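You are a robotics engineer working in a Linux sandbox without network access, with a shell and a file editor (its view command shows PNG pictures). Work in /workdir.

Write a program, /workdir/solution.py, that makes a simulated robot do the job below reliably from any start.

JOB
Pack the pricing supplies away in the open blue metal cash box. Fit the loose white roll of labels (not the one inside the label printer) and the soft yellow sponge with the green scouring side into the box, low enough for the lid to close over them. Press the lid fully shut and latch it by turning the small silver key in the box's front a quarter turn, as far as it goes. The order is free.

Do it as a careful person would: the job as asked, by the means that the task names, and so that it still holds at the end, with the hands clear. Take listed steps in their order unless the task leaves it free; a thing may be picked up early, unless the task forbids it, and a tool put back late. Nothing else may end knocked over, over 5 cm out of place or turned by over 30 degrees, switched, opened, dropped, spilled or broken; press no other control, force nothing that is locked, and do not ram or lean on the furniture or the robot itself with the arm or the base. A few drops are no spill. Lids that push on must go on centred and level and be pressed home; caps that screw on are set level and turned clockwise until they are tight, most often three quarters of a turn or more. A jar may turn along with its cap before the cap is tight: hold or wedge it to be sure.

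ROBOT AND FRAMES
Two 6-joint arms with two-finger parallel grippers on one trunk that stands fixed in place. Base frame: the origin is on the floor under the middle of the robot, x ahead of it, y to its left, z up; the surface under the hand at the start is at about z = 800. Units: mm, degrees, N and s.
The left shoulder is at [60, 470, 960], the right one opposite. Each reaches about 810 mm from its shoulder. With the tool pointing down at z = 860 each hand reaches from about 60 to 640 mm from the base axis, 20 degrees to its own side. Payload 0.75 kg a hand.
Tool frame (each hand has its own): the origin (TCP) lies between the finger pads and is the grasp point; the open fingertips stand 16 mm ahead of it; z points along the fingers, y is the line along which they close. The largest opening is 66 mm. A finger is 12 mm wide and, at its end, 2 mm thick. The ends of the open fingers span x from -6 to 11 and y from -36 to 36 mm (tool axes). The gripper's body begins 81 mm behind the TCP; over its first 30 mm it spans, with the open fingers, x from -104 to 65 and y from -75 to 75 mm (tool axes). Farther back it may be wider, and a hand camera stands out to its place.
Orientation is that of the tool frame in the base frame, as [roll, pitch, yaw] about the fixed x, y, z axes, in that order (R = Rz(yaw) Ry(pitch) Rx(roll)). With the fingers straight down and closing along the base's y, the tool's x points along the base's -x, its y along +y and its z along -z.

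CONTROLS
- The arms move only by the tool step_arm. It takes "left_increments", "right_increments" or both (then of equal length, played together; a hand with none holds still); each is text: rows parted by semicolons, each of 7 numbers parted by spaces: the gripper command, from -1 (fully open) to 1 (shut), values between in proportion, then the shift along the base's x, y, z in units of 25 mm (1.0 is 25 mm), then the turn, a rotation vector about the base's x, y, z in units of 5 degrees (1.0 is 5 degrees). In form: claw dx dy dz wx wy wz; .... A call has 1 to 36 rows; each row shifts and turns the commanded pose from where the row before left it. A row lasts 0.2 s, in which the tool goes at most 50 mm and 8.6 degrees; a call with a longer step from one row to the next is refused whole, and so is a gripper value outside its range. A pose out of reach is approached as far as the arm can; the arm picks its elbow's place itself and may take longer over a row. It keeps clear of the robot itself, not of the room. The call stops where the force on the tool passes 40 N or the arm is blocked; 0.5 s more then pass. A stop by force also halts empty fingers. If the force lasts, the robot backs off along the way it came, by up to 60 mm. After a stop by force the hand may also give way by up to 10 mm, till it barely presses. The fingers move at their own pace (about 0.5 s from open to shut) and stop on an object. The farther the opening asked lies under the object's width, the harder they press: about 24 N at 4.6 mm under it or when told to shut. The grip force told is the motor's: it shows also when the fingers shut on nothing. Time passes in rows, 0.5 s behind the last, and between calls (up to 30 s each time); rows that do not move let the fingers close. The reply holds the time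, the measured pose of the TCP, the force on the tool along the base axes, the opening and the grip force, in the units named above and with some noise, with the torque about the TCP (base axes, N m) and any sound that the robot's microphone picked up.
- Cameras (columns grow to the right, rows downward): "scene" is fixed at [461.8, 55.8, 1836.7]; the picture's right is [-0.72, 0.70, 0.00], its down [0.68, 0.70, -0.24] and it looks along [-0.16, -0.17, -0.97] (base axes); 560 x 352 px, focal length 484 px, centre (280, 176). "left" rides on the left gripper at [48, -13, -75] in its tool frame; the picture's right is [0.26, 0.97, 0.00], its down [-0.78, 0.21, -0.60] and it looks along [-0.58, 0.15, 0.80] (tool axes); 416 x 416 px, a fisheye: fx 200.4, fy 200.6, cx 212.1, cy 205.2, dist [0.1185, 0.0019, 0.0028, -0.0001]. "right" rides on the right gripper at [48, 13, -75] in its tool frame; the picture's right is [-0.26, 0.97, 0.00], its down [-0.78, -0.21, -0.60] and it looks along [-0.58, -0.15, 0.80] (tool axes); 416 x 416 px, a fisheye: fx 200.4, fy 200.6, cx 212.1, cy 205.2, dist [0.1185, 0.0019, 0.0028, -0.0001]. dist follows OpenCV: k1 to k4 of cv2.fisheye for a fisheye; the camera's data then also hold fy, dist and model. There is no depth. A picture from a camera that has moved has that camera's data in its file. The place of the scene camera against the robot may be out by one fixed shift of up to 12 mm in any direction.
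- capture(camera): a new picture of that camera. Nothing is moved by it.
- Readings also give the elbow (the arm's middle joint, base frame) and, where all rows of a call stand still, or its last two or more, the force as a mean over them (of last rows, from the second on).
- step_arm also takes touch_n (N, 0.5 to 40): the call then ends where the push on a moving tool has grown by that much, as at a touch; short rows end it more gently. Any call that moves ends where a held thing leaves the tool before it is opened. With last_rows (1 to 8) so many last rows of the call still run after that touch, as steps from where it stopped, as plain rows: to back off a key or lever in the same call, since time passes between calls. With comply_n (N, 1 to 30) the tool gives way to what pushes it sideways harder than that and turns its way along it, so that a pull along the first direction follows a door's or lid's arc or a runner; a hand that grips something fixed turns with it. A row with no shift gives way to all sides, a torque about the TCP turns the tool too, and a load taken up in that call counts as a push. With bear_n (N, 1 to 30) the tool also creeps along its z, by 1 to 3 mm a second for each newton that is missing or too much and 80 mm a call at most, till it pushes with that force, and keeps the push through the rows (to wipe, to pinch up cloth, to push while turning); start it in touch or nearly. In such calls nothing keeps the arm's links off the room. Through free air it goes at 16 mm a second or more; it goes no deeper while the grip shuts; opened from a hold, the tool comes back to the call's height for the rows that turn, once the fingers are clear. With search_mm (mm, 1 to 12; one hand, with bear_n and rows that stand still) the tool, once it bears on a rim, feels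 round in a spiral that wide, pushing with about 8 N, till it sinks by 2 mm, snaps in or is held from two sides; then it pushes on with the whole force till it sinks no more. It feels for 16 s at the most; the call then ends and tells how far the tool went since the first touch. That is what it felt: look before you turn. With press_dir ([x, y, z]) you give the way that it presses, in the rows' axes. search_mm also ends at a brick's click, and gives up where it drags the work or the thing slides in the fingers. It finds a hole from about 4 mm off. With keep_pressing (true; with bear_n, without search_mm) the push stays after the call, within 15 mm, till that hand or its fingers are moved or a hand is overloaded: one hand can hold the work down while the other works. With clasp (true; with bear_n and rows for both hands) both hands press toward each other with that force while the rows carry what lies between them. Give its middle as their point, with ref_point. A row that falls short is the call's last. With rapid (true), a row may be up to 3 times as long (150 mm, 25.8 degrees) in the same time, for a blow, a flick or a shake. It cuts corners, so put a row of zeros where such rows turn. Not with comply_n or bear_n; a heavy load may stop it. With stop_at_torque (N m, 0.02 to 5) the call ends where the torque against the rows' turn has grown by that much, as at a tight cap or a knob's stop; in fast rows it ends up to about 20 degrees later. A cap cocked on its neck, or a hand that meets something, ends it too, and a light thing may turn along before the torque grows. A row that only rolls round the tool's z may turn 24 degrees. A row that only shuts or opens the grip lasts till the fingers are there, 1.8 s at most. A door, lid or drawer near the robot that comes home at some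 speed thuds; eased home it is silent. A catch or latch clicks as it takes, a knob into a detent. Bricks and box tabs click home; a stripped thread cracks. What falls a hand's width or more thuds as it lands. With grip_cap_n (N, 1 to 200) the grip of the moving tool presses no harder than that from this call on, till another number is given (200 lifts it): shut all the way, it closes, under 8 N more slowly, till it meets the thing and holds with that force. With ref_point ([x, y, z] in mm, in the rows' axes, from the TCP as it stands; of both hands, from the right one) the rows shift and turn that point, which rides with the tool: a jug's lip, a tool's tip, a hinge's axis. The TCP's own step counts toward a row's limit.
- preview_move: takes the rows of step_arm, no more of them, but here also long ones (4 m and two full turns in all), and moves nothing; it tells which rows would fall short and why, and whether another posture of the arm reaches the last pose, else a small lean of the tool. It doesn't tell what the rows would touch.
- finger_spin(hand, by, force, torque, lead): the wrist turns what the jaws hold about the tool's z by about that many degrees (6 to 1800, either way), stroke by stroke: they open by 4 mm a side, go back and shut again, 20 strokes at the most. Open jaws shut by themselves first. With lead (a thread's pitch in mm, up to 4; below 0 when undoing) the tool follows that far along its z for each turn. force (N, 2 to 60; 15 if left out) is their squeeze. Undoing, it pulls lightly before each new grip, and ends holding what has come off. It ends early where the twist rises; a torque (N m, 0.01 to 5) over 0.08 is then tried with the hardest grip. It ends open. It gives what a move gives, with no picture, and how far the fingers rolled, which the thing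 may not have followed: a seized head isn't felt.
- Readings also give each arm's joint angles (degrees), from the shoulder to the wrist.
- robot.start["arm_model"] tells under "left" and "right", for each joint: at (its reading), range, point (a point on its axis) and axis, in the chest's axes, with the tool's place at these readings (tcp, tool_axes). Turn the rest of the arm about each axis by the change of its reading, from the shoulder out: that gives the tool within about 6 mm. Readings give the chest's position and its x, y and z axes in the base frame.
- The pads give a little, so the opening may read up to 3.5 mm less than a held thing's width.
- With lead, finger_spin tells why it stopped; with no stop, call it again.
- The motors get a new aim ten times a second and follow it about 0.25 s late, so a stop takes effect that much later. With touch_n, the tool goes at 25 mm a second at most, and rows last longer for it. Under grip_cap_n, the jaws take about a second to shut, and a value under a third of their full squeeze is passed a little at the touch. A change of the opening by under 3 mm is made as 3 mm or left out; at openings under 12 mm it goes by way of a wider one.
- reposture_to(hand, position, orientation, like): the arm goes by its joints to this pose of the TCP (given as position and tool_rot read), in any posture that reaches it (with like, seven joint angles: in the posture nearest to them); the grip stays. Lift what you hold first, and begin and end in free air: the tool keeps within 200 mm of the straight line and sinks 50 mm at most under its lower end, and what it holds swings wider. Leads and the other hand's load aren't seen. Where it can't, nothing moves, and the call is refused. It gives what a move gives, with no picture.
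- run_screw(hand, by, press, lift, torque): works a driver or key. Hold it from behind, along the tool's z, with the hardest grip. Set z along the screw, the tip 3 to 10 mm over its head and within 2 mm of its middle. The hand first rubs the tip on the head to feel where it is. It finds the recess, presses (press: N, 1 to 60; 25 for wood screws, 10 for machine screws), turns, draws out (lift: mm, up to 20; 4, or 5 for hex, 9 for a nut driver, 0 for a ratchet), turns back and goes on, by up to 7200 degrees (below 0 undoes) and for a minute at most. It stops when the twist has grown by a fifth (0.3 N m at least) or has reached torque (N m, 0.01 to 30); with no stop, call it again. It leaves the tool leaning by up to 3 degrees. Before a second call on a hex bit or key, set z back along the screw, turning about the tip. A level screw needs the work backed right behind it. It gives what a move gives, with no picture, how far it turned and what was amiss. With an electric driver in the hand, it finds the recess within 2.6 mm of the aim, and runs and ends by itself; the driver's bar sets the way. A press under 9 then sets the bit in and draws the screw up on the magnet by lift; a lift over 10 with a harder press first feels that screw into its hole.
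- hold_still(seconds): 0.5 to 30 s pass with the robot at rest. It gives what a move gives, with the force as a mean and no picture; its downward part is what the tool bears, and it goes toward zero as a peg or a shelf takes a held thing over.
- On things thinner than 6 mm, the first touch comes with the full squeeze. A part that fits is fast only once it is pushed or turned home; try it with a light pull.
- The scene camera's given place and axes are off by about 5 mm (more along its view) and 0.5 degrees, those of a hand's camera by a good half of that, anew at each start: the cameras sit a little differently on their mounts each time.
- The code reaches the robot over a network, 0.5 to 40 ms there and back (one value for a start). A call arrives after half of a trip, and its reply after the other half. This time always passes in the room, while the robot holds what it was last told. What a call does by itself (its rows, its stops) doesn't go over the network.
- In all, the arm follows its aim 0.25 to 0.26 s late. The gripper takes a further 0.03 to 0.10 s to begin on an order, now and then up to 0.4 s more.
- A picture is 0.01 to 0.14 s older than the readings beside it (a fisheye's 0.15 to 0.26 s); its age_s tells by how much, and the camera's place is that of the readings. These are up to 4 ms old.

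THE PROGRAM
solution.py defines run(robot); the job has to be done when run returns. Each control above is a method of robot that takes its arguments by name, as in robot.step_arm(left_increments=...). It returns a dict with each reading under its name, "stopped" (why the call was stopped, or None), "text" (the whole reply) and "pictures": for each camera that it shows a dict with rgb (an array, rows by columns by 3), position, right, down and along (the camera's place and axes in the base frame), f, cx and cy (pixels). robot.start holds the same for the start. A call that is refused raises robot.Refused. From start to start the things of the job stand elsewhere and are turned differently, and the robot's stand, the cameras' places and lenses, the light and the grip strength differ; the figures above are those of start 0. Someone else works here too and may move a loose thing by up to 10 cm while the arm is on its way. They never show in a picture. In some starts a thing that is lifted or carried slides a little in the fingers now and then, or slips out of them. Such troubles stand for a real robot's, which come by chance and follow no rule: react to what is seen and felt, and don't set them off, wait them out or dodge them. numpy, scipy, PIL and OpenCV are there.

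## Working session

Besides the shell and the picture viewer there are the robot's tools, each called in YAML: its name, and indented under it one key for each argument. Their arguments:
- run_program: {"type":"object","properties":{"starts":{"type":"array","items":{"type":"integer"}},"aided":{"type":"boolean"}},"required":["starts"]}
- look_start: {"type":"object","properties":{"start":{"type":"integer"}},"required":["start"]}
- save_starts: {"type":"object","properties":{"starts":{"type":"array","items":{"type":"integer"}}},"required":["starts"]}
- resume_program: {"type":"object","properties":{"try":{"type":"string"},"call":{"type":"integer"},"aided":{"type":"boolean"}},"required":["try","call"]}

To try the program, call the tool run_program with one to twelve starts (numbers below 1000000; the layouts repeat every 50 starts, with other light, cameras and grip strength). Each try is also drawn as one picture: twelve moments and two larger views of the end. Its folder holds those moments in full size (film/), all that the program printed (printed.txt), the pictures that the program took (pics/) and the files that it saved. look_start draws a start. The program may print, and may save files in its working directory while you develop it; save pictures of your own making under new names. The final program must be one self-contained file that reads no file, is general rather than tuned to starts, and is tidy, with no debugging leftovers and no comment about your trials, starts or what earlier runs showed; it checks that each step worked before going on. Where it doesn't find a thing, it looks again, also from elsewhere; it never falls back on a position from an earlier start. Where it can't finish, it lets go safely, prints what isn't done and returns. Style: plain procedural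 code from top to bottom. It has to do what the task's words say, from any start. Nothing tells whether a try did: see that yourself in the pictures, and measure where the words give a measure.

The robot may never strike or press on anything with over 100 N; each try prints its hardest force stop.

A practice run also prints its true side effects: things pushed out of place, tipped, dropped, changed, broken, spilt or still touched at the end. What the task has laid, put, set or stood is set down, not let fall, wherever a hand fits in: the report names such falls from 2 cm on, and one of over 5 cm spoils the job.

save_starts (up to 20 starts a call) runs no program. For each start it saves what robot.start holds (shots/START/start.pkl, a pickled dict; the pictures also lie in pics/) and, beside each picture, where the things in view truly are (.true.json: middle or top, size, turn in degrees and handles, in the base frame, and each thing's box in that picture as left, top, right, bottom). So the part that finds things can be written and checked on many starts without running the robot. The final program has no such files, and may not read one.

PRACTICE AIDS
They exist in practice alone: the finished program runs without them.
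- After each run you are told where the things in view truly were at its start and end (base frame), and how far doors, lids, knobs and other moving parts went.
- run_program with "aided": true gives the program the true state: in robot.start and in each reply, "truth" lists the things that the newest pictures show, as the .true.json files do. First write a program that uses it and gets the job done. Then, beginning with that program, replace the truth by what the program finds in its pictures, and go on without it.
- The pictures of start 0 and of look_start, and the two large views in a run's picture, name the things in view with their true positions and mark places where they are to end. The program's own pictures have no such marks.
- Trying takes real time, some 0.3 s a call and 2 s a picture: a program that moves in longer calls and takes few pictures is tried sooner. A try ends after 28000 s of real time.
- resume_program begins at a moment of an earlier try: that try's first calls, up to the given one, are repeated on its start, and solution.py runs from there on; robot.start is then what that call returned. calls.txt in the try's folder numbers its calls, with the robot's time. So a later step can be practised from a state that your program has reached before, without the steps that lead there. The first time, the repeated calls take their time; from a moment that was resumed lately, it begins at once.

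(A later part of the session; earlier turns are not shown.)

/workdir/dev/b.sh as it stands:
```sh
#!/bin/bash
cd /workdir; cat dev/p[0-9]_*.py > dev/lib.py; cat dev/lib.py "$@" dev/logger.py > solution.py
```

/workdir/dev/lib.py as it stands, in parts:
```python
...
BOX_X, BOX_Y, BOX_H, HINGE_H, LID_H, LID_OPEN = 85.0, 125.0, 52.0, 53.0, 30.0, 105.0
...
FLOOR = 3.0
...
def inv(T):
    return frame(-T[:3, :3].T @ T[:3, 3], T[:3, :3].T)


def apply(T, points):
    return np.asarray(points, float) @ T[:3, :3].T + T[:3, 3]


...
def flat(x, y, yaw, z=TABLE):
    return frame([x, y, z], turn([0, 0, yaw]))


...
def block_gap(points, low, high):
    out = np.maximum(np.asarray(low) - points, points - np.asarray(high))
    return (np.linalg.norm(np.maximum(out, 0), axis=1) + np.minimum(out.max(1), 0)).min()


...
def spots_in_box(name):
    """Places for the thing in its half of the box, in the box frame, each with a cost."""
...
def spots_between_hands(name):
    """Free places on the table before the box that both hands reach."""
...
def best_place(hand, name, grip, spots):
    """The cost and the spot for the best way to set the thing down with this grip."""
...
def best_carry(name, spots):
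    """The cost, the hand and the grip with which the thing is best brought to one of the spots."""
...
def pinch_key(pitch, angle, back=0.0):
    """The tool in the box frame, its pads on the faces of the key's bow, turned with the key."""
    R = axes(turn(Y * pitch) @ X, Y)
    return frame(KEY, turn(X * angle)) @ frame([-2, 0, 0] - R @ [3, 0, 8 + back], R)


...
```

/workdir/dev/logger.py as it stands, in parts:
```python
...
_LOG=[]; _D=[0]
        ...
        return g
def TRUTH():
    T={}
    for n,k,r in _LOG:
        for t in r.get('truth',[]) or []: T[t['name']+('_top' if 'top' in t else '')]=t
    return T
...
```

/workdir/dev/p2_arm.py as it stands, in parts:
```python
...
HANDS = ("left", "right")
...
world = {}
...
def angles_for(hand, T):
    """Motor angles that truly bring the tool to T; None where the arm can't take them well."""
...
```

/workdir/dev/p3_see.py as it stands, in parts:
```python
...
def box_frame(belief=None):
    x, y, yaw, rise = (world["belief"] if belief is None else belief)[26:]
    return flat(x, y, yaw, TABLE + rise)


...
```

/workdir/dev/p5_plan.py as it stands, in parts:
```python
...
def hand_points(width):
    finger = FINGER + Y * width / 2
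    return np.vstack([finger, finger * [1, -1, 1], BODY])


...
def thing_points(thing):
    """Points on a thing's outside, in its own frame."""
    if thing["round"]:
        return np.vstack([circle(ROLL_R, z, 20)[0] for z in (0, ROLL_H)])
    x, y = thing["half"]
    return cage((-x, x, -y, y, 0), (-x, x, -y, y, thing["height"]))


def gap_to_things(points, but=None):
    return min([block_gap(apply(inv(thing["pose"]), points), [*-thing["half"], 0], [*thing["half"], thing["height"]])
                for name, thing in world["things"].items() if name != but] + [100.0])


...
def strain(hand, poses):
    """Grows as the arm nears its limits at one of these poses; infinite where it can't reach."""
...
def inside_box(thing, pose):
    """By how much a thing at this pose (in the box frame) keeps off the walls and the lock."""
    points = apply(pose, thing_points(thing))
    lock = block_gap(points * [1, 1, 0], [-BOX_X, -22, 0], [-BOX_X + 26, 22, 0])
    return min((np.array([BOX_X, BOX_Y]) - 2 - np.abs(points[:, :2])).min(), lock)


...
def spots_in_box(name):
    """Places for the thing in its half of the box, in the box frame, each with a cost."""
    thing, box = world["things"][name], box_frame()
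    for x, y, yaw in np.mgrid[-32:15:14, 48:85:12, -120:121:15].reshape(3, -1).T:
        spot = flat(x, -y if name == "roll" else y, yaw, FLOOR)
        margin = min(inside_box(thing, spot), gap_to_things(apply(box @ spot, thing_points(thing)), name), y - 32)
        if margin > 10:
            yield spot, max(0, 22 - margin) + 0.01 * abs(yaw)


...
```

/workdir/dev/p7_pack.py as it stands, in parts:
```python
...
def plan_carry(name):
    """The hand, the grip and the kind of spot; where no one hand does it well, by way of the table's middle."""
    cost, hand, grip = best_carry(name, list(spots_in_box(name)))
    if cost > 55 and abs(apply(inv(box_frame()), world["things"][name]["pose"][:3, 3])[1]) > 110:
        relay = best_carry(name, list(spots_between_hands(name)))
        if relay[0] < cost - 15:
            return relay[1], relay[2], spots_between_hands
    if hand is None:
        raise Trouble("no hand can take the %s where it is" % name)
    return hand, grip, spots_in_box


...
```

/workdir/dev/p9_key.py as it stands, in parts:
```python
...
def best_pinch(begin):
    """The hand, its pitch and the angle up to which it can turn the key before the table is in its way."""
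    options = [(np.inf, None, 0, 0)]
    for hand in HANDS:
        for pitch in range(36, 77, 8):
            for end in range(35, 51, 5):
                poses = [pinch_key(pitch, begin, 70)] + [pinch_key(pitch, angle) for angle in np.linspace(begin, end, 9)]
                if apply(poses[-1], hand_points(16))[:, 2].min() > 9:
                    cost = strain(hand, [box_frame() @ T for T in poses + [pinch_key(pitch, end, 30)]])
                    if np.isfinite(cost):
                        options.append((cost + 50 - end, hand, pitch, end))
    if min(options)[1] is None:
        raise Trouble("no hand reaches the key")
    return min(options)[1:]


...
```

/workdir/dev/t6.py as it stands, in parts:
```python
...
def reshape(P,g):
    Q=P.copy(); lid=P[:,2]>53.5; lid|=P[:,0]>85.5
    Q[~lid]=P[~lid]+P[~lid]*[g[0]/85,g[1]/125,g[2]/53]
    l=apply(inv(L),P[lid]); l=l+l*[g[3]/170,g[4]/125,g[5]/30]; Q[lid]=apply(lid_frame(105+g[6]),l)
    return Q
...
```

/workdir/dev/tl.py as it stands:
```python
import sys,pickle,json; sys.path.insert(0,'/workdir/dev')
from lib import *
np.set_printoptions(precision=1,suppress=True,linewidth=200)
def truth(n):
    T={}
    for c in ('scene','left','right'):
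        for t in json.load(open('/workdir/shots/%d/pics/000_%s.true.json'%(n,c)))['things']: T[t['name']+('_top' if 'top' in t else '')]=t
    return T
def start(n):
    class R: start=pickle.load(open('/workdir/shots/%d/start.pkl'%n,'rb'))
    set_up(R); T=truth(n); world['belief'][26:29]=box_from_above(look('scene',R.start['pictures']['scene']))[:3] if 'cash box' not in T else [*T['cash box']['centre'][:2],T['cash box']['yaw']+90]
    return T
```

```bash
cd /workdir/dev; python3 - <<'EOF'
def sub(f,a,b,n=1):
    s=open(f).read(); assert s.count(a)>=1,(f,a); open(f,'w').write(s.replace(a,b) if n==0 else s.replace(a,b,n))
sub('p5_plan.py','''    """Places for the thing in its half of the box, in the box frame, each with a cost."""
    thing, box = world["things"][name], box_frame()
    for x, y, yaw in np.mgrid[-32:15:14, 48:85:12, -120:121:15].reshape(3, -1).T:
        spot = flat(x, -y if name == "roll" else y, yaw, FLOOR)
        margin = min(inside_box(thing, spot), gap_to_things(apply(box @ spot, thing_points(thing)), name), y - 32)
        if margin > 10:
            yield spot, max(0, 22 - margin) + 0.01 * abs(yaw)
''','''    """Places for the thing in the box, in the box frame, each with a cost; the roll keeps to the right."""
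    thing, box = world["things"][name], box_frame()
    for x in range(-32, 25, 14):
        for y in range(-84, -50, 12) if name == "roll" else range(0, 73, 12):
            for yaw in range(-150, 151, 15):
                spot = flat(x, y, yaw, FLOOR)
                margin = min(inside_box(thing, spot), gap_to_things(apply(box @ spot, thing_points(thing)), name))
                if margin > 10:
                    yield spot, max(0, 22 - margin) + 0.01 * abs(yaw)
''')
EOF
./b.sh; cat > t19.py <<'EOF'
from tl import *
np.set_printoptions(precision=0,suppress=True,linewidth=200)
for n in (1,0,4):
  start(n); world['lid']=0; print(n,world['belief'][26:29])
  for hand in HANDS:
    for pitch in range(36,93,8):
        o='%s %d: '%(hand,pitch)
        for end in (30,35,40,45,50):
            poses=[pinch_key(pitch,0,70)]+[pinch_key(pitch,a) for a in np.linspace(0,end,9)]
            o+=' %d:%.0f/z%.0f'%(end,strain(hand,[box_frame()@T for T in poses+[pinch_key(pitch,end,30)]]),apply(poses[-1],hand_points(16))[:,2].min())
        print(o,angles_for(hand,box_frame()@pinch_key(pitch,0)),angles_for(hand,box_frame()@pinch_key(pitch,25)),angles_for(hand,box_frame()@pinch_key(pitch,45)))
EOF
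python3 t19.py; (python3 t18.py 0 1 2 3 4 5 7 16 > /tmp/a.txt 2>&1 &  python3 t18.py 18 22 25 26 28 > /tmp/b.txt 2>&1; wait); cat /tmp/a.txt /tmp/b.txt | cut -c1-130
```

```text
1 [471.   0.   0.]
left 36:  30:0/z12 35:0/z11 40:0/z4 45:inf/z-3 50:inf/z-10 [ 74.  44.  84. -67.  58. 116.] [ 76.  54.  65. -60.  77.  87.] [ 76.  65.  47. -62.  92.  65.]
left 44:  30:0/z14 35:2/z14 40:inf/z12 45:inf/z4 50:inf/z-3 [ 72.  42.  82. -57.  55. 106.] [ 74.  55.  59. -52.  79.  80.] None
left 52:  30:3/z14 35:inf/z14 40:inf/z13 45:inf/z11 50:inf/z3 [ 70.  42.  79. -45.  54.  95.] [ 72.  57.  52. -44.  84.  73.] None
left 60:  30:inf/z14 35:inf/z14 40:inf/z13 45:inf/z13 50:inf/z9 [ 67.  42.  76. -34.  55.  85.] [ 70.  60.  43. -37.  90.  68.] None
left 68:  30:inf/z14 35:inf/z14 40:inf/z13 45:inf/z13 50:inf/z13 [ 64.  43.  71. -23.  59.  75.] [ 68.  66.  30. -30.  98.  62.] None
left 76:  30:inf/z14 35:inf/z14 40:inf/z14 45:inf/z14 50:inf/z14 [ 62.  44.  66. -14.  64.  67.] None None
left 84:  30:inf/z15 35:inf/z14 40:inf/z14 45:inf/z14 50:inf/z14 [59. 47. 59. -5. 70. 61.] None None
left 92:  30:inf/z15 35:inf/z15 40:inf/z14 45:inf/z14 50:inf/z14 [57. 51. 52.  2. 78. 56.] None None
right 36:  30:9/z12 35:inf/z11 40:inf/z4 45:inf/z-3 50:inf/z-10 [ 74.  44.  84. -67.  58. 116.] [ 72.  38.  98. -89.  44. 156.] [  71.   38.  107. -116.   44. -164.]
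right 44:  30:8/z14 35:inf/z14 40:inf/z12 45:inf/z4 50:inf/z-3 [ 72.  42.  82. -57.  55. 106.] [ 69.  35.  99. -82.  35. 148.] [  67.   35.  109. -122.   34. -161.]
right 52:  30:9/z14 35:14/z14 40:inf/z13 45:inf/z11 50:inf/z3 [ 70.  41.  79. -45.  54.  95.] [ 66.  33.  99. -70.  27. 134.] [  64.   32.  110. -132.   24. -155.]
right 60:  30:8/z14 35:15/z14 40:inf/z13 45:inf/z13 50:inf/z9 [ 67.  42.  76. -34.  55.  85.] [ 63.  32.  97. -48.  22. 110.] [  60.   31.  110. -150.   14. -140.]
right 68:  30:8/z14 35:inf/z14 40:inf/z13 45:inf/z13 50:inf/z13 [ 64.  42.  71. -23.  59.  75.] [ 60.  32.  95. -20.  22.  81.] None
right 76:  30:5/z14 35:7/z14 40:9/z14 45:9/z14 50:9/z14 [ 62.  44.  66. -14.  64.  67.] [57. 33. 91.  3. 27. 57.] [ 52.  31. 105.  96.  13. -32.]
right 84:  30:0/z15 35:2/z14 40:3/z14 45:3/z14 50:3/z14 [59. 47. 59. -5. 70. 61.] [54. 35. 87. 17. 35. 43.] [ 49.  33. 101.  76.  23. -15.]
right 92:  30:2/z15 35:2/z15 40:2/z14 45:2/z14 50:2/z14 [56. 51. 52.  2. 78. 56.] [51. 38. 81. 25. 45. 35.] [46. 35. 96. 67. 34. -8.]
0 [471. -50.   0.]
left 36:  30:inf/z12 35:inf/z11 40:inf/z4 45:inf/z-3 50:inf/z-10 [ 75.  52.  66. -62.  63. 107.] None None
left 44:  30:inf/z14 35:inf/z14 40:inf/z12 45:inf/z4 50:inf/z-3 [ 74.  51.  64. -52.  61.  98.] None None
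left 52:  30:inf/z14 35:inf/z14 40:inf/z13 45:inf/z11 50:inf/z3 [ 71.  51.  61. -41.  62.  90.] None None
left 60:  30:inf/z14 35:inf/z14 40:inf/z13 45:inf/z13 50:inf/z9 [ 69.  51.  56. -31.  64.  81.] None None
left 68:  30:inf/z14 35:inf/z14 40:inf/z13 45:inf/z13 50:inf/z13 [ 67.  53.  51. -22.  69.  73.] None None
left 76:  30:inf/z14 35:inf/z14 40:inf/z14 45:inf/z14 50:inf/z14 [ 64.  56.  43. -13.  75.  67.] None None
left 84:  30:inf/z15 35:inf/z14 40:inf/z14 45:inf/z14 50:inf/z14 [62. 62. 32. -5. 84. 62.] None None
left 92:  30:inf/z15 35:inf/z15 40:inf/z14 45:inf/z14 50:inf/z14 None None None
right 36:  30:inf/z12 35:inf/z11 40:inf/z4 45:inf/z-3 50:inf/z-10 [ 72.  37.  98. -73.  54. 123.] [ 70.  33. 111. -98.  43. 166.] [  68.   33.  118. -124.   46. -155.]
right 44:  30:inf/z14 35:inf/z14 40:inf/z12 45:inf/z4 50:inf/z-3 [ 70.  35.  96. -62.  50. 113.] [ 67.  29. 111. -93.  33. 158.] [  64.   30.  120. -133.   36. -150.]
right 52:  30:13/z14 35:inf/z14 40:inf/z13 45:inf/z11 50:inf/z3 [ 67.  34.  94. -50.  48. 100.] [ 63.  27. 111. -82.  24. 145.] [  60.   27.  121. -146.   27. -142.]
right 60:  30:13/z14 35:inf/z14 40:inf/z13 45:inf/z13 50:inf/z9 [ 65.  34.  90. -37.  49.  88.] [ 60.  26. 109. -58.  17. 119.] [  56.   26.  120. -168.   18. -125.]
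right 68:  30:inf/z14 35:inf/z14 40:inf/z13 45:inf/z13 50:inf/z13 [ 62.  34.  86. -25.  51.  76.] [ 56.  26. 106. -20.  16.  78.] [ 51.  26. 118. 151.  14. -88.]
right 76:  30:7/z14 35:8/z14 40:8/z14 45:8/z14 50:9/z14 [ 59.  36.  82. -14.  56.  66.] [ 53.  27. 103.   8.  22.  49.] [ 48.  26. 115. 107.  17. -47.]
right 84:  30:1/z15 35:3/z14 40:3/z14 45:3/z14 50:3/z14 [56. 38. 76. -6. 62. 59.] [50. 29. 98. 22. 32. 35.] [ 44.  28. 110.  84.  26. -27.]
right 92:  30:0/z15 35:0/z15 40:0/z14 45:0/z14 50:0/z14 [53. 42. 70.  2. 70. 53.] [47. 32. 93. 28. 42. 27.] [ 41.  31. 105.  72.  36. -18.]
4 [ 470. -100.    0.]
left 36:  30:inf/z12 35:inf/z11 40:inf/z4 45:inf/z-3 50:inf/z-10 [ 77.  65.  41. -57.  70.  96.] None None
left 44:  30:inf/z14 35:inf/z14 40:inf/z12 45:inf/z4 50:inf/z-3 [ 75.  65.  37. -47.  71.  88.] None None
left 52:  30:inf/z14 35:inf/z14 40:inf/z13 45:inf/z11 50:inf/z3 [ 73.  66.  31. -38.  74.  81.] None None
left 60:  30:inf/z14 35:inf/z14 40:inf/z13 45:inf/z13 50:inf/z9 None None None
left 68:  30:inf/z14 35:inf/z14 40:inf/z13 45:inf/z13 50:inf/z13 None None None
left 76:  30:inf/z14 35:inf/z14 40:inf/z14 45:inf/z14 50:inf/z14 None None None
left 84:  30:inf/z15 35:inf/z14 40:inf/z14 45:inf/z14 50:inf/z14 None None None
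left 92:  30:inf/z15 35:inf/z15 40:inf/z14 45:inf/z14 50:inf/z14 None None None
right 36:  30:inf/z12 35:inf/z11 40:inf/z4 45:inf/z-3 50:inf/z-10 [ 70.  31. 110. -79.  51. 131.] None [  65.   29.  129. -133.   49. -147.]
right 44:  30:inf/z14 35:inf/z14 40:inf/z12 45:inf/z4 50:inf/z-3 [ 68.  29. 109. -68.  46. 119.] [  64.   24.  122. -105.   32.  169.] [  60.   26.  130. -144.   40. -142.]
right 52:  30:inf/z14 35:inf/z14 40:inf/z13 45:inf/z11 50:inf/z3 [ 65.  27. 106. -55.  43. 105.] [ 60.  22. 121. -97.  22. 159.] [  55.   23.  130. -158.   31. -133.]
right 60:  30:inf/z14 35:inf/z14 40:inf/z13 45:inf/z13 50:inf/z9 [ 62.  27. 103. -41.  43.  90.] [ 56.  20. 119. -74.  13. 132.] None
right 68:  30:inf/z14 35:inf/z14 40:inf/z13 45:inf/z13 50:inf/z13 [ 59.  27.  99. -27.  45.  76.] [ 52.  20. 116. -16.  11.  72.] [ 46.  21. 127. 146.  19. -87.]
right 76:  30:8/z14 35:8/z14 40:8/z14 45:8/z14 50:8/z14 [ 56.  29.  94. -15.  50.  65.] [ 48.  21. 113.  16.  19.  37.] [ 42.  22. 123. 110.  22. -56.]
right 84:  30:2/z15 35:2/z14 40:2/z14 45:2/z14 50:2/z14 [53. 31. 89. -6. 56. 56.] [ 45.  23. 108.  27.  29.  25.] [ 38.  24. 118.  88.  29. -37.]
right 92:  30:0/z15 35:0/z15 40:0/z14 45:0/z14 50:0/z14 [50. 34. 84.  2. 63. 49.] [ 42.  26. 103.  32.  40.  19.] [ 36.  27. 113.  74.  38. -26.]
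0 [471. -50.   0.] v[8, 8] | r r t0 2+1 r27  1s | s l t12 1+38 r14  1s | lid ('left', [82, 21]) kv 6/12 pinch ('right', 76, 50)
1 [471.   0.   0.] v[8, 8] | r r t12 1+1 r25  1s | s l t0 9+10 r22  1s | lid ('left', [82, 21]) kv 6/12 pinch ('right', 76, 50)
2 [490. -91.   4.] v[8, 8] | r r t0 2+1 r27  1s | s l t0 0+3 r40 RELAY 1s | s r t0 2+16 r21  1s | lid ('left', [82, 21]) kv 6/12 p
3 [471.   0.   0.] v[8, 8] | r r t0 2+5 r25  1s | s l t0 1+9 r22  1s | lid ('left', [82, 21]) kv 6/12 pinch ('right', 76, 50)
4 [ 470. -100.    0.] v[8, 8] | r r t0 2+1 r27  1s | s l t0 0+6 r80 RELAY 1s | s r t0 4+10 r21  1s | lid ('left', [74, 21]) kv 6/1
5 [471.   0.   0.] v[8, 8] | r r t0 1+4 r25  1s | s l t0 1+9 r22  1s | lid ('left', [82, 21]) kv 6/12 pinch ('right', 76, 50)
7 [521.  50.   0.] v[8, 8] | r l t44 4+1 r23  2s | s l t0 0+11 r22  1s | lid ('left', [74, 21]) kv 6/12 pinch ('left', 44, 40)
16 [519. 104.   0.] v[8, 8] | r r t0 1+4 r90 RELAY 2s | r l t24 3+0 r27  1s | s l t0 0+16 r16  1s | lid ('left', [82, 21]) kv 6/12
18 [521. -50.   0.] v[8, 8] | r r t12 1+1 r25  1s | s l t0 1+0 r53 RELAY 1s | s r t24 4+63 r9  1s | lid ('left', [66, 21]) kv 6/12
22 [553. 134.  -3.] v[8, 7] | r r t0 2+5 r100 RELAY 2s | r l t24 2+1 r27  1s | s l t0 1+16 r16  1s | lid ('left', [58, 21]) kv 6/1
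25 [471.  50.   0.] v[8, 8] | r r t24 3+1 r25  1s | s l t0 2+11 r22  1s | lid ('left', [82, 21]) kv 6/12 pinch ('left', 52, 45)
26 [523.  71.  -2.] v[8, 8] | r r t34 2+10 r20  1s | s l t0 0+15 r19  1s | lid ('left', [74, 21]) kv 6/12 pinch ('left', 52, 45)
28 [521.  50.   0.] v[8, 8] | r r t34 3+13 r17  1s | s l t0 2+17 r22  1s | lid ('left', [74, 21]) kv 6/12 pinch ('left', 44, 40)
```

```bash
cd /workdir/dev; python3 - <<'EOF'
def sub(f,a,b,n=1):
    s=open(f).read(); assert s.count(a)>=1,(f,a); open(f,'w').write(s.replace(a,b) if n==0 else s.replace(a,b,n))
sub('p7_pack.py','''    cost, hand, grip = best_carry(name, list(spots_in_box(name)))
    if cost > 55 and abs(apply(inv(box_frame()), world["things"][name]["pose"][:3, 3])[1]) > 110:
        relay = best_carry(name, list(spots_between_hands(name)))
        if relay[0] < cost - 15:
            return relay[1], relay[2], spots_between_hands
''','''    thing, inside, outside = world["things"][name], list(spots_in_box(name)), list(spots_between_hands(name))
    cost, hand, grip = best_carry(name, inside)
    if cost > 50:
        first, helper, first_grip = best_carry(name, outside)
        if first < cost - 30:
            world["things"][name] = dict(thing, pose=box_frame() @ best_place(helper, name, first_grip, outside)[1])
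            second = best_carry(name, inside)[0]
            world["things"][name] = thing
            if first + second < cost - 20:
                return helper, first_grip, spots_between_hands
''')
sub('p9_key.py','''        for pitch in range(36, 77, 8):
            for end in range(35, 51, 5):
                poses = [pinch_key(pitch, begin, 70)] + [pinch_key(pitch, angle) for angle in np.linspace(begin, end, 9)]
                if apply(poses[-1], hand_points(16))[:, 2].min() > 9:''','''        for pitch in range(36, 81, 4):
            for end in range(35, 51, 5):
                poses = [pinch_key(pitch, begin, 70)] + [pinch_key(pitch, angle) for angle in np.linspace(begin, end, 9)]
                if apply(poses[-1], hand_points(16))[:, 2].min() > 9:''')
EOF
./b.sh; (python3 t18.py 0 2 4 7 16 > /tmp/a.txt 2>&1 &  python3 t18.py 18 22 25 26 28 > /tmp/b.txt 2>&1; wait); cat /tmp/a.txt /tmp/b.txt; python3 - <<'EOF'
from tl import *
for p in (76,80,84):
  for a in (0,25,50):
    P=apply(pinch_key(p,a),hand_points(22)); P=P[P[:,2]<88]; print(p,a,round(-85-P[:,0].max(),1),end=' | ')
EOF
```

```text
0 [471. -50.   0.] v[8, 8] | r r t0 2+1 r27  1s | s l t12 1+38 r14  1s | lid ('left', [82, 21]) kv 6/12 pinch ('right', 80, 50)
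2 [490. -91.   4.] v[8, 8] | r r t0 2+1 r27  1s | s l t0 0+3 r40 RELAY 1s | s r t0 2+16 r21  1s | lid ('left', [82, 21]) kv 6/12 pinch ('right', 80, 50)
4 [ 470. -100.    0.] v[8, 8] | r r t0 2+1 r27  1s | s l t0 0+6 r80 RELAY 1s | s r t0 4+10 r21  1s | lid ('left', [74, 21]) kv 6/12 pinch ('right', 80, 50)
7 [521.  50.   0.] v[8, 8] | r l t44 4+1 r23  1s | s l t0 0+11 r22  1s | lid ('left', [74, 21]) kv 6/12 pinch ('left', 44, 40)
16 [519. 104.   0.] v[8, 8] | r r t0 1+4 r90 RELAY 3s | r l t24 3+0 r27  1s | s l t0 0+16 r16  1s | lid ('left', [82, 21]) kv 6/12 pinch ('left', 60, 50)
18 [521. -50.   0.] v[8, 8] | r r t12 1+1 r25  1s | s l t0 1+0 r53 RELAY 3s | s r t24 4+63 r9  3s | lid ('left', [66, 21]) kv 6/12 pinch ('right', 80, 50)
22 [553. 134.  -3.] v[8, 7] | r r t0 2+5 r100 RELAY 2s | r l t24 2+1 r27  1s | s l t0 1+16 r16  1s | lid ('left', [58, 21]) kv 6/10 pinch ('left', 60, 50)
25 [471.  50.   0.] v[8, 8] | r r t24 3+1 r25  1s | s l t0 2+11 r22  1s | lid ('left', [82, 21]) kv 6/12 pinch ('left', 52, 45)
26 [523.  71.  -2.] v[8, 8] | r r t34 2+10 r20  1s | s l t0 0+15 r19  1s | lid ('left', [74, 21]) kv 6/12 pinch ('left', 52, 45)
28 [521.  50.   0.] v[8, 8] | r r t34 3+13 r17  1s | s l t0 2+17 r22  1s | lid ('left', [74, 21]) kv 6/12 pinch ('left', 44, 40)
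76 0 12.8 | 76 25 12.8 | 76 50 -20.0 | 80 0 9.1 | 80 25 9.1 | 80 50 -53.1 | 84 0 5.4 | 84 25 5.4 | 84 50 -78.1 | 
```

run_program:
  starts: [1,5]
  aided: true

```text
start 1: the program crashed; ended at 50 s after 26 calls; force stops 0; side effects: none; picture: runs/022_start1/film.png
truly, at the start (base frame, mm): label roll middle [454.0, -204.0, 831.0], turned -111.0 degrees; cash box top [478.0, 0.0, 803.0], turned -90.0 degrees; sponge middle [396.0, 205.0, 816.0]; cash box lid middle [601.0, 0.0, 933.0], turned to 105.0 degrees (shut 0.0, open 105.0); cash box key middle [381.0, 4.0, 826.0], turned to -0.0 degrees (shut 0.0, open 90.0); cash box middle [471.0, 0.0, 828.0], turned -90.0 degrees; rubber stamp middle [530.0, -280.0, 839.0], turned -90.0 degrees; stock card middle [540.0, 220.0, 800.0], turned -90.0 degrees
truly, at the end (base frame, mm): label roll middle [454.0, -204.0, 831.0], turned -111.0 degrees; cash box top [478.0, 0.0, 803.0], turned -90.0 degrees; sponge middle [396.0, 205.0, 816.0]; cash box lid middle [601.0, 0.0, 933.0], turned to 105.0 degrees (shut 0.0, open 105.0); cash box key middle [381.0, 4.0, 826.0], turned to -0.0 degrees (shut 0.0, open 90.0); spray bottle middle [525.0, 580.0, 935.0], turned -70.0 degrees; rubber stamp middle [530.0, -280.0, 839.0], turned -90.0 degrees; measuring jug middle [530.0, -660.0, 872.0], turned 10.0 degrees; print key middle [612.0, -516.0, 852.0], slid to -0.0 (shut 0.0, open 3.0); stock card middle [540.0, 220.0, 800.0], turned -90.0 degrees
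truly, parts that move: cash box lid turns from 0 (shut) to 105 (open) degrees: 105 at the start, 105 to 105 on the way, 105 at the end; cash box key turns from 0 (shut) to 90 (open) degrees: -0 at the start, -0 to -0 on the way, -0 at the end; spray bottle trigger turns from 0 (shut) to 20 (open) degrees: -0 at the start, -0 to -0 on the way, -0 at the end; print key slides from 0 (shut) to 3 (open) mm: -0 at the start, -0 to -0 on the way, -0 at the end
Traceback (most recent call last):
  File "solution.py", line 1447, in run
    try: _run(_Rob(robot))
         ~~~~^^^^^^^^^^^^^
  File "solution.py", line 1373, in run
    attempt(*steps[0][1:])
    ~~~~~~~^^^^^^^^^^^^^^^
  File "solution.py", line 1354, in attempt
    return step(*arguments)
  File "solution.py", line 1423, in g
    if enter: dbg('>',name,_s(a),'t=%.0f'%_LOG[-1][2]['clock']); _D[0]+=1
                                          ~~~~~~~~~~~^^^^^^^^^
KeyError: 'clock'

During handling of the above exception, another exception occurred:

Traceback (most recent call last):
  File "solution.py", line 1451, in run
    dbg('END t=%.0f'%_LOG[-1][2]['clock'],'cpu %.0f'%_tm.process_time(),_tr()); _pk.dump(_LOG,open('log.pkl','wb')); _pk.dump(_VIEWS,open('views.pkl','wb'))
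                     ~~~~~~~~~~~^^^^^^^^^
KeyError: 'clock'

start 5: the program crashed; ended at 50 s after 26 calls; force stops 0; side effects: none; picture: runs/022_start5/film.png
truly, at the start (base frame, mm): label roll middle [265.0, -284.0, 831.0], turned 159.0 degrees; cash box top [478.0, 0.0, 803.0], turned -90.0 degrees; sponge middle [423.0, 337.0, 816.0]; cash box lid middle [601.0, 0.0, 933.0], turned to 105.0 degrees (shut 0.0, open 105.0); cash box key middle [381.0, 4.0, 826.0], turned to -0.0 degrees (shut 0.0, open 90.0); cash box middle [471.0, 0.0, 828.0], turned -90.0 degrees; stock card middle [540.0, 220.0, 800.0], turned -90.0 degrees; rubber stamp middle [530.0, -280.0, 839.0], turned -90.0 degrees
truly, at the end (base frame, mm): label roll middle [265.0, -284.0, 831.0], turned 159.0 degrees; cash box top [478.0, 0.0, 803.0], turned -90.0 degrees; sponge middle [423.0, 337.0, 816.0]; cash box lid middle [601.0, 0.0, 933.0], turned to 105.0 degrees (shut 0.0, open 105.0); cash box key middle [381.0, 4.0, 826.0], turned to -0.0 degrees (shut 0.0, open 90.0); rubber stamp middle [530.0, -280.0, 839.0], turned -90.0 degrees; measuring jug middle [530.0, -660.0, 872.0], turned 10.0 degrees; stock card middle [540.0, 220.0, 800.0], turned -90.0 degrees; print key middle [612.0, -516.0, 852.0], slid to -0.0 (shut 0.0, open 3.0)
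truly, parts that move: cash box lid turns from 0 (shut) to 105 (open) degrees: 105 at the start, 105 to 105 on the way, 105 at the end; cash box key turns from 0 (shut) to 90 (open) degrees: -0 at the start, -0 to -0 on the way, -0 at the end; spray bottle trigger turns from 0 (shut) to 20 (open) degrees: -0 at the start, -0 to -0 on the way, -0 at the end; print key slides from 0 (shut) to 3 (open) mm: -0 at the start, -0 to -0 on the way, -0 at the end
Traceback (most recent call last):
  File "solution.py", line 1447, in run
    try: _run(_Rob(robot))
         ~~~~^^^^^^^^^^^^^
  File "solution.py", line 1373, in run
    attempt(*steps[0][1:])
    ~~~~~~~^^^^^^^^^^^^^^^
  File "solution.py", line 1354, in attempt
    return step(*arguments)
  File "solution.py", line 1423, in g
    if enter: dbg('>',name,_s(a),'t=%.0f'%_LOG[-1][2]['clock']); _D[0]+=1
                                          ~~~~~~~~~~~^^^^^^^^^
KeyError: 'clock'

During handling of the above exception, another exception occurred:

Traceback (most recent call last):
  File "solution.py", line 1451, in run
    dbg('END t=%.0f'%_LOG[-1][2]['clock'],'cpu %.0f'%_tm.process_time(),_tr()); _pk.dump(_LOG,open('log.pkl','wb')); _pk.dump(_VIEWS,open('views.pkl','wb'))
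                     ~~~~~~~~~~~^^^^^^^^^
KeyError: 'clock'
```

```bash
cd /workdir/dev; sed -i "s/_LOG\[-1\]\[2\]\['clock'\]/_clk()/g" logger.py; python3 - <<'EOF'
s=open('logger.py').read()
s=s.replace("def TRUTH():","def _clk(): return next(r['clock'] for n,k,r in _LOG[::-1] if 'clock' in r)\ndef TRUTH():")
open('logger.py','w').write(s)
EOF
python3 - <<'EOF'
from tl import *
for p in (60,68,72,76,80,84):
  for a in (0,25,35,40,45,50):
    P=apply(pinch_key(p,a),hand_points(22)); g=block_gap(P,[-85,-125,0],[85,125,83]); print(p,a,round(g,1),end=' | ')
  print()
EOF
grep -n "turned\|at key\|pinch" ../runs/021_start11/trace.txt; cat ../runs/022_start1/trace.txt | head -30
```

```text
60 0 16.7 | 60 25 16.7 | 60 35 16.7 | 60 40 16.7 | 60 45 16.7 | 60 50 14.6 | 
68 0 17.4 | 68 25 17.4 | 68 35 17.4 | 68 40 17.4 | 68 45 15.9 | 68 50 7.6 | 
72 0 16.7 | 72 25 16.7 | 72 35 16.7 | 72 40 16.7 | 72 45 13.9 | 72 50 4.5 | 
76 0 12.8 | 76 25 12.8 | 76 35 12.8 | 76 40 12.8 | 76 45 11.8 | 76 50 3.1 | 
80 0 9.1 | 80 25 9.1 | 80 35 9.1 | 80 40 8.3 | 80 45 4.6 | 80 50 1.2 | 
84 0 5.4 | 84 25 5.4 | 84 35 5.4 | 84 40 5.4 | 84 45 -2.0 | 84 50 -2.5 | 
12:pinch 4.429560362143079 right 76 50
15:at key #56 right p [366.3  -2.2 835.4] err [ 0.2 -0.3 -1.1] q [ 60.  44.  66. -11.  64.  69.] droop [-0.   0.3 -3.   0.3  1.3 -0.4] F [ 4.5  6.9 -5.6] w 22.1
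17:turned #59 right p [368.9  -0.6 834.3] err [2.9 7.8 0.9] q [ 50.  33. 106. 122.  20. -52.] droop [-0.   0.3 -3.   0.3  1.3 -0.4] F [0.4 4.  0.4] w 2.2
#0 > find_box () t=0
  #3 < box_from_above (scene:2) = [478.6   2.1  -0.1 789.9] | R(454,-204,831) S(396,205,816) B(471,0,828) L105.0 K-0.0
  #5 < sight_box (left:3) = [478.2 7.7 800.4 y2] | R(454,-204,831) S(396,205,816) B(471,0,828) L105.0 K-0.0
  #7 < sight_box (left:4) = [478.3 2.7 799.9 y1] | R(454,-204,831) S(396,205,816) B(471,0,828) L105.0 K-0.0
  #9 < sight_box (left:5) = [478.8 1.1 800.3 y0] | R(454,-204,831) S(396,205,816) B(471,0,828) L105.0 K-0.0
  #11 < sight_box (left:6) = [478.7 -0.0 801.2 y0] | R(454,-204,831) S(396,205,816) B(471,0,828) L105.0 K-0.0
  #13 < sight_box (left:7) = [478.9 1.5 800.8 y0] | R(454,-204,831) S(396,205,816) B(471,0,828) L105.0 K-0.0
  #16 < sight_box (right:8) = [476.0 -2.0 801.7 y-0] | R(454,-204,831) S(396,205,816) B(471,0,828) L105.0 K-0.0
  #18 < sight_box (right:9) = [476.4 -2.3 801.7 y-0] | R(454,-204,831) S(396,205,816) B(471,0,828) L105.0 K-0.0
  #20 < sight_box (right:10) = [476.2 -0.3 802.2 y0] | R(454,-204,831) S(396,205,816) B(471,0,828) L105.0 K-0.0
  #22 < sight_box (right:11) = [476.4 -1.1 801.8 y0] | R(454,-204,831) S(396,205,816) B(471,0,828) L105.0 K-0.0
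  #24 < sight_box (right:12) = [476.8 -2.4 801.9 y-0] | R(454,-204,831) S(396,205,816) B(471,0,828) L105.0 K-0.0
  #26 < box_from_above (scene:13) = [478.6   2.1  -0.1 789.9] | R(454,-204,831) S(396,205,816) B(471,0,828) L105.0 K-0.0
#26 < find_box  = None | R(454,-204,831) S(396,205,816) B(471,0,828) L105.0 K-0.0
#26 Traceback (most recent call last):
  File "solution.py", line 1447, in run
    try: _run(_Rob(robot))
         ~~~~^^^^^^^^^^^^^
  File "solution.py", line 1373, in run
    attempt(*steps[0][1:])
    ~~~~~~~^^^^^^^^^^^^^^^
  File "solution.py", line 1354, in attempt
    return step(*arguments)
  File "solution.py", line 1423, in g
    if enter: dbg('>',name,_s(a),'t=%.0f'%_LOG[-1][2]['clock']); _D[0]+=1
                                          ~~~~~~~~~~~^^^^^^^^^
KeyError: 'clock'
```

```bash
cd /workdir/dev; python3 - <<'EOF'
def sub(f,a,b,n=1):
    s=open(f).read(); assert s.count(a)>=1,(f,a); open(f,'w').write(s.replace(a,b) if n==0 else s.replace(a,b,n))
sub('p9_key.py','''                if apply(poses[-1], hand_points(16))[:, 2].min() > 9:''','''                points = apply(poses[-1], hand_points(16))
                if points[:, 2].min() > 9 and block_gap(points, [-BOX_X, -BOX_Y, 0], [BOX_X, BOX_Y, HINGE_H + LID_H]) > 8:''')
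EOF
./b.sh
```

```text
(no output)
```

run_program:
  starts: [1,5]
  aided: true

```text
start 1: the program ran to its end; ended at 258 s after 137 calls; force stops 0; side effects: none; picture: runs/023_start1/film.png
truly, at the start (base frame, mm): label roll middle [454.0, -204.0, 831.0], turned -111.0 degrees; cash box top [478.0, 0.0, 803.0], turned -90.0 degrees; sponge middle [396.0, 205.0, 816.0]; cash box lid middle [601.0, 0.0, 933.0], turned to 105.0 degrees (shut 0.0, open 105.0); cash box key middle [381.0, 4.0, 826.0], turned to -0.0 degrees (shut 0.0, open 90.0); cash box middle [471.0, 0.0, 828.0], turned -90.0 degrees; rubber stamp middle [530.0, -280.0, 839.0], turned -90.0 degrees; stock card middle [540.0, 220.0, 800.0], turned -90.0 degrees
truly, at the end (base frame, mm): label roll middle [465.0, -52.0, 835.0], turned -57.0 degrees; cash box lid middle [466.0, 5.0, 876.0], turned to -0.0 degrees (shut 0.0, open 105.0); cash box key middle [379.0, 9.0, 832.0], turned to 89.4 degrees (shut 0.0, open 90.0); spray bottle middle [525.0, 580.0, 935.0], turned -70.0 degrees; rubber stamp middle [530.0, -280.0, 839.0], turned -90.0 degrees; measuring jug middle [530.0, -660.0, 872.0], turned 10.0 degrees; stock card middle [540.0, 220.0, 800.0], turned -90.0 degrees
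truly, parts that move: cash box lid turns from 0 (shut) to 105 (open) degrees: 105 at the start, -0 to 105 on the way, -0 at the end; cash box key turns from 0 (shut) to 90 (open) degrees: -0 at the start, -0 to 89.4 on the way, 89.4 at the end; spray bottle trigger turns from 0 (shut) to 20 (open) degrees: -0 at the start, -0 to -0 on the way, -0 at the end; label station lid turns from 0 (shut) to 105 (open) degrees: -0 at the start, -0 to -0 on the way, -0 at the end; print key slides from 0 (shut) to 3 (open) mm: -0 at the start, -0 to -0 on the way, -0 at the end; clear key slides from 0 (shut) to 3 (open) mm: -0 at the start, -0 to -0 on the way, -0 at the end; power slider slides from 0 (shut) to 16 (open) mm: 0 at the start, 0 to 0 on the way, 0 at the end
The roll and the sponge are in the box, the lid is shut and the key is turned.

start 5: the program ran to its end; ended at 339 s after 177 calls; force stops 0; side effects: none; picture: runs/023_start5/film.png
truly, at the start (base frame, mm): label roll middle [265.0, -284.0, 831.0], turned 159.0 degrees; cash box top [478.0, 0.0, 803.0], turned -90.0 degrees; sponge middle [423.0, 337.0, 816.0]; cash box lid middle [601.0, 0.0, 933.0], turned to 105.0 degrees (shut 0.0, open 105.0); cash box key middle [381.0, 4.0, 826.0], turned to -0.0 degrees (shut 0.0, open 90.0); cash box middle [471.0, 0.0, 828.0], turned -90.0 degrees; stock card middle [540.0, 220.0, 800.0], turned -90.0 degrees; rubber stamp middle [530.0, -280.0, 839.0], turned -90.0 degrees
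truly, at the end (base frame, mm): label roll middle [470.0, -59.0, 835.0], turned -165.0 degrees; cash box lid middle [468.0, 1.0, 876.0], turned to -0.0 degrees (shut 0.0, open 105.0); cash box key middle [382.0, 4.0, 832.0], turned to 90.0 degrees (shut 0.0, open 90.0); spray bottle trigger middle [512.0, 614.0, 1025.0], turned to -0.0 degrees (shut 0.0, open 20.0); spray bottle middle [525.0, 580.0, 935.0], turned -70.0 degrees; rubber stamp middle [530.0, -280.0, 839.0], turned -90.0 degrees; stock card middle [540.0, 220.0, 800.0], turned -90.0 degrees; measuring jug middle [530.0, -660.0, 872.0], turned 10.0 degrees
truly, parts that move: cash box lid turns from 0 (shut) to 105 (open) degrees: 105 at the start, -0 to 105 on the way, -0 at the end; cash box key turns from 0 (shut) to 90 (open) degrees: -0 at the start, -0 to 90 on the way, 90 at the end; spray bottle trigger turns from 0 (shut) to 20 (open) degrees: -0 at the start, -0 to -0 on the way, -0 at the end; clear key slides from 0 (shut) to 3 (open) mm: -0 at the start, -0 to -0 on the way, -0 at the end; power slider slides from 0 (shut) to 16 (open) mm: 0 at the start, 0 to 0 on the way, 0 at the end
The roll and the sponge are in the box, the lid is shut and the key is turned.
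```

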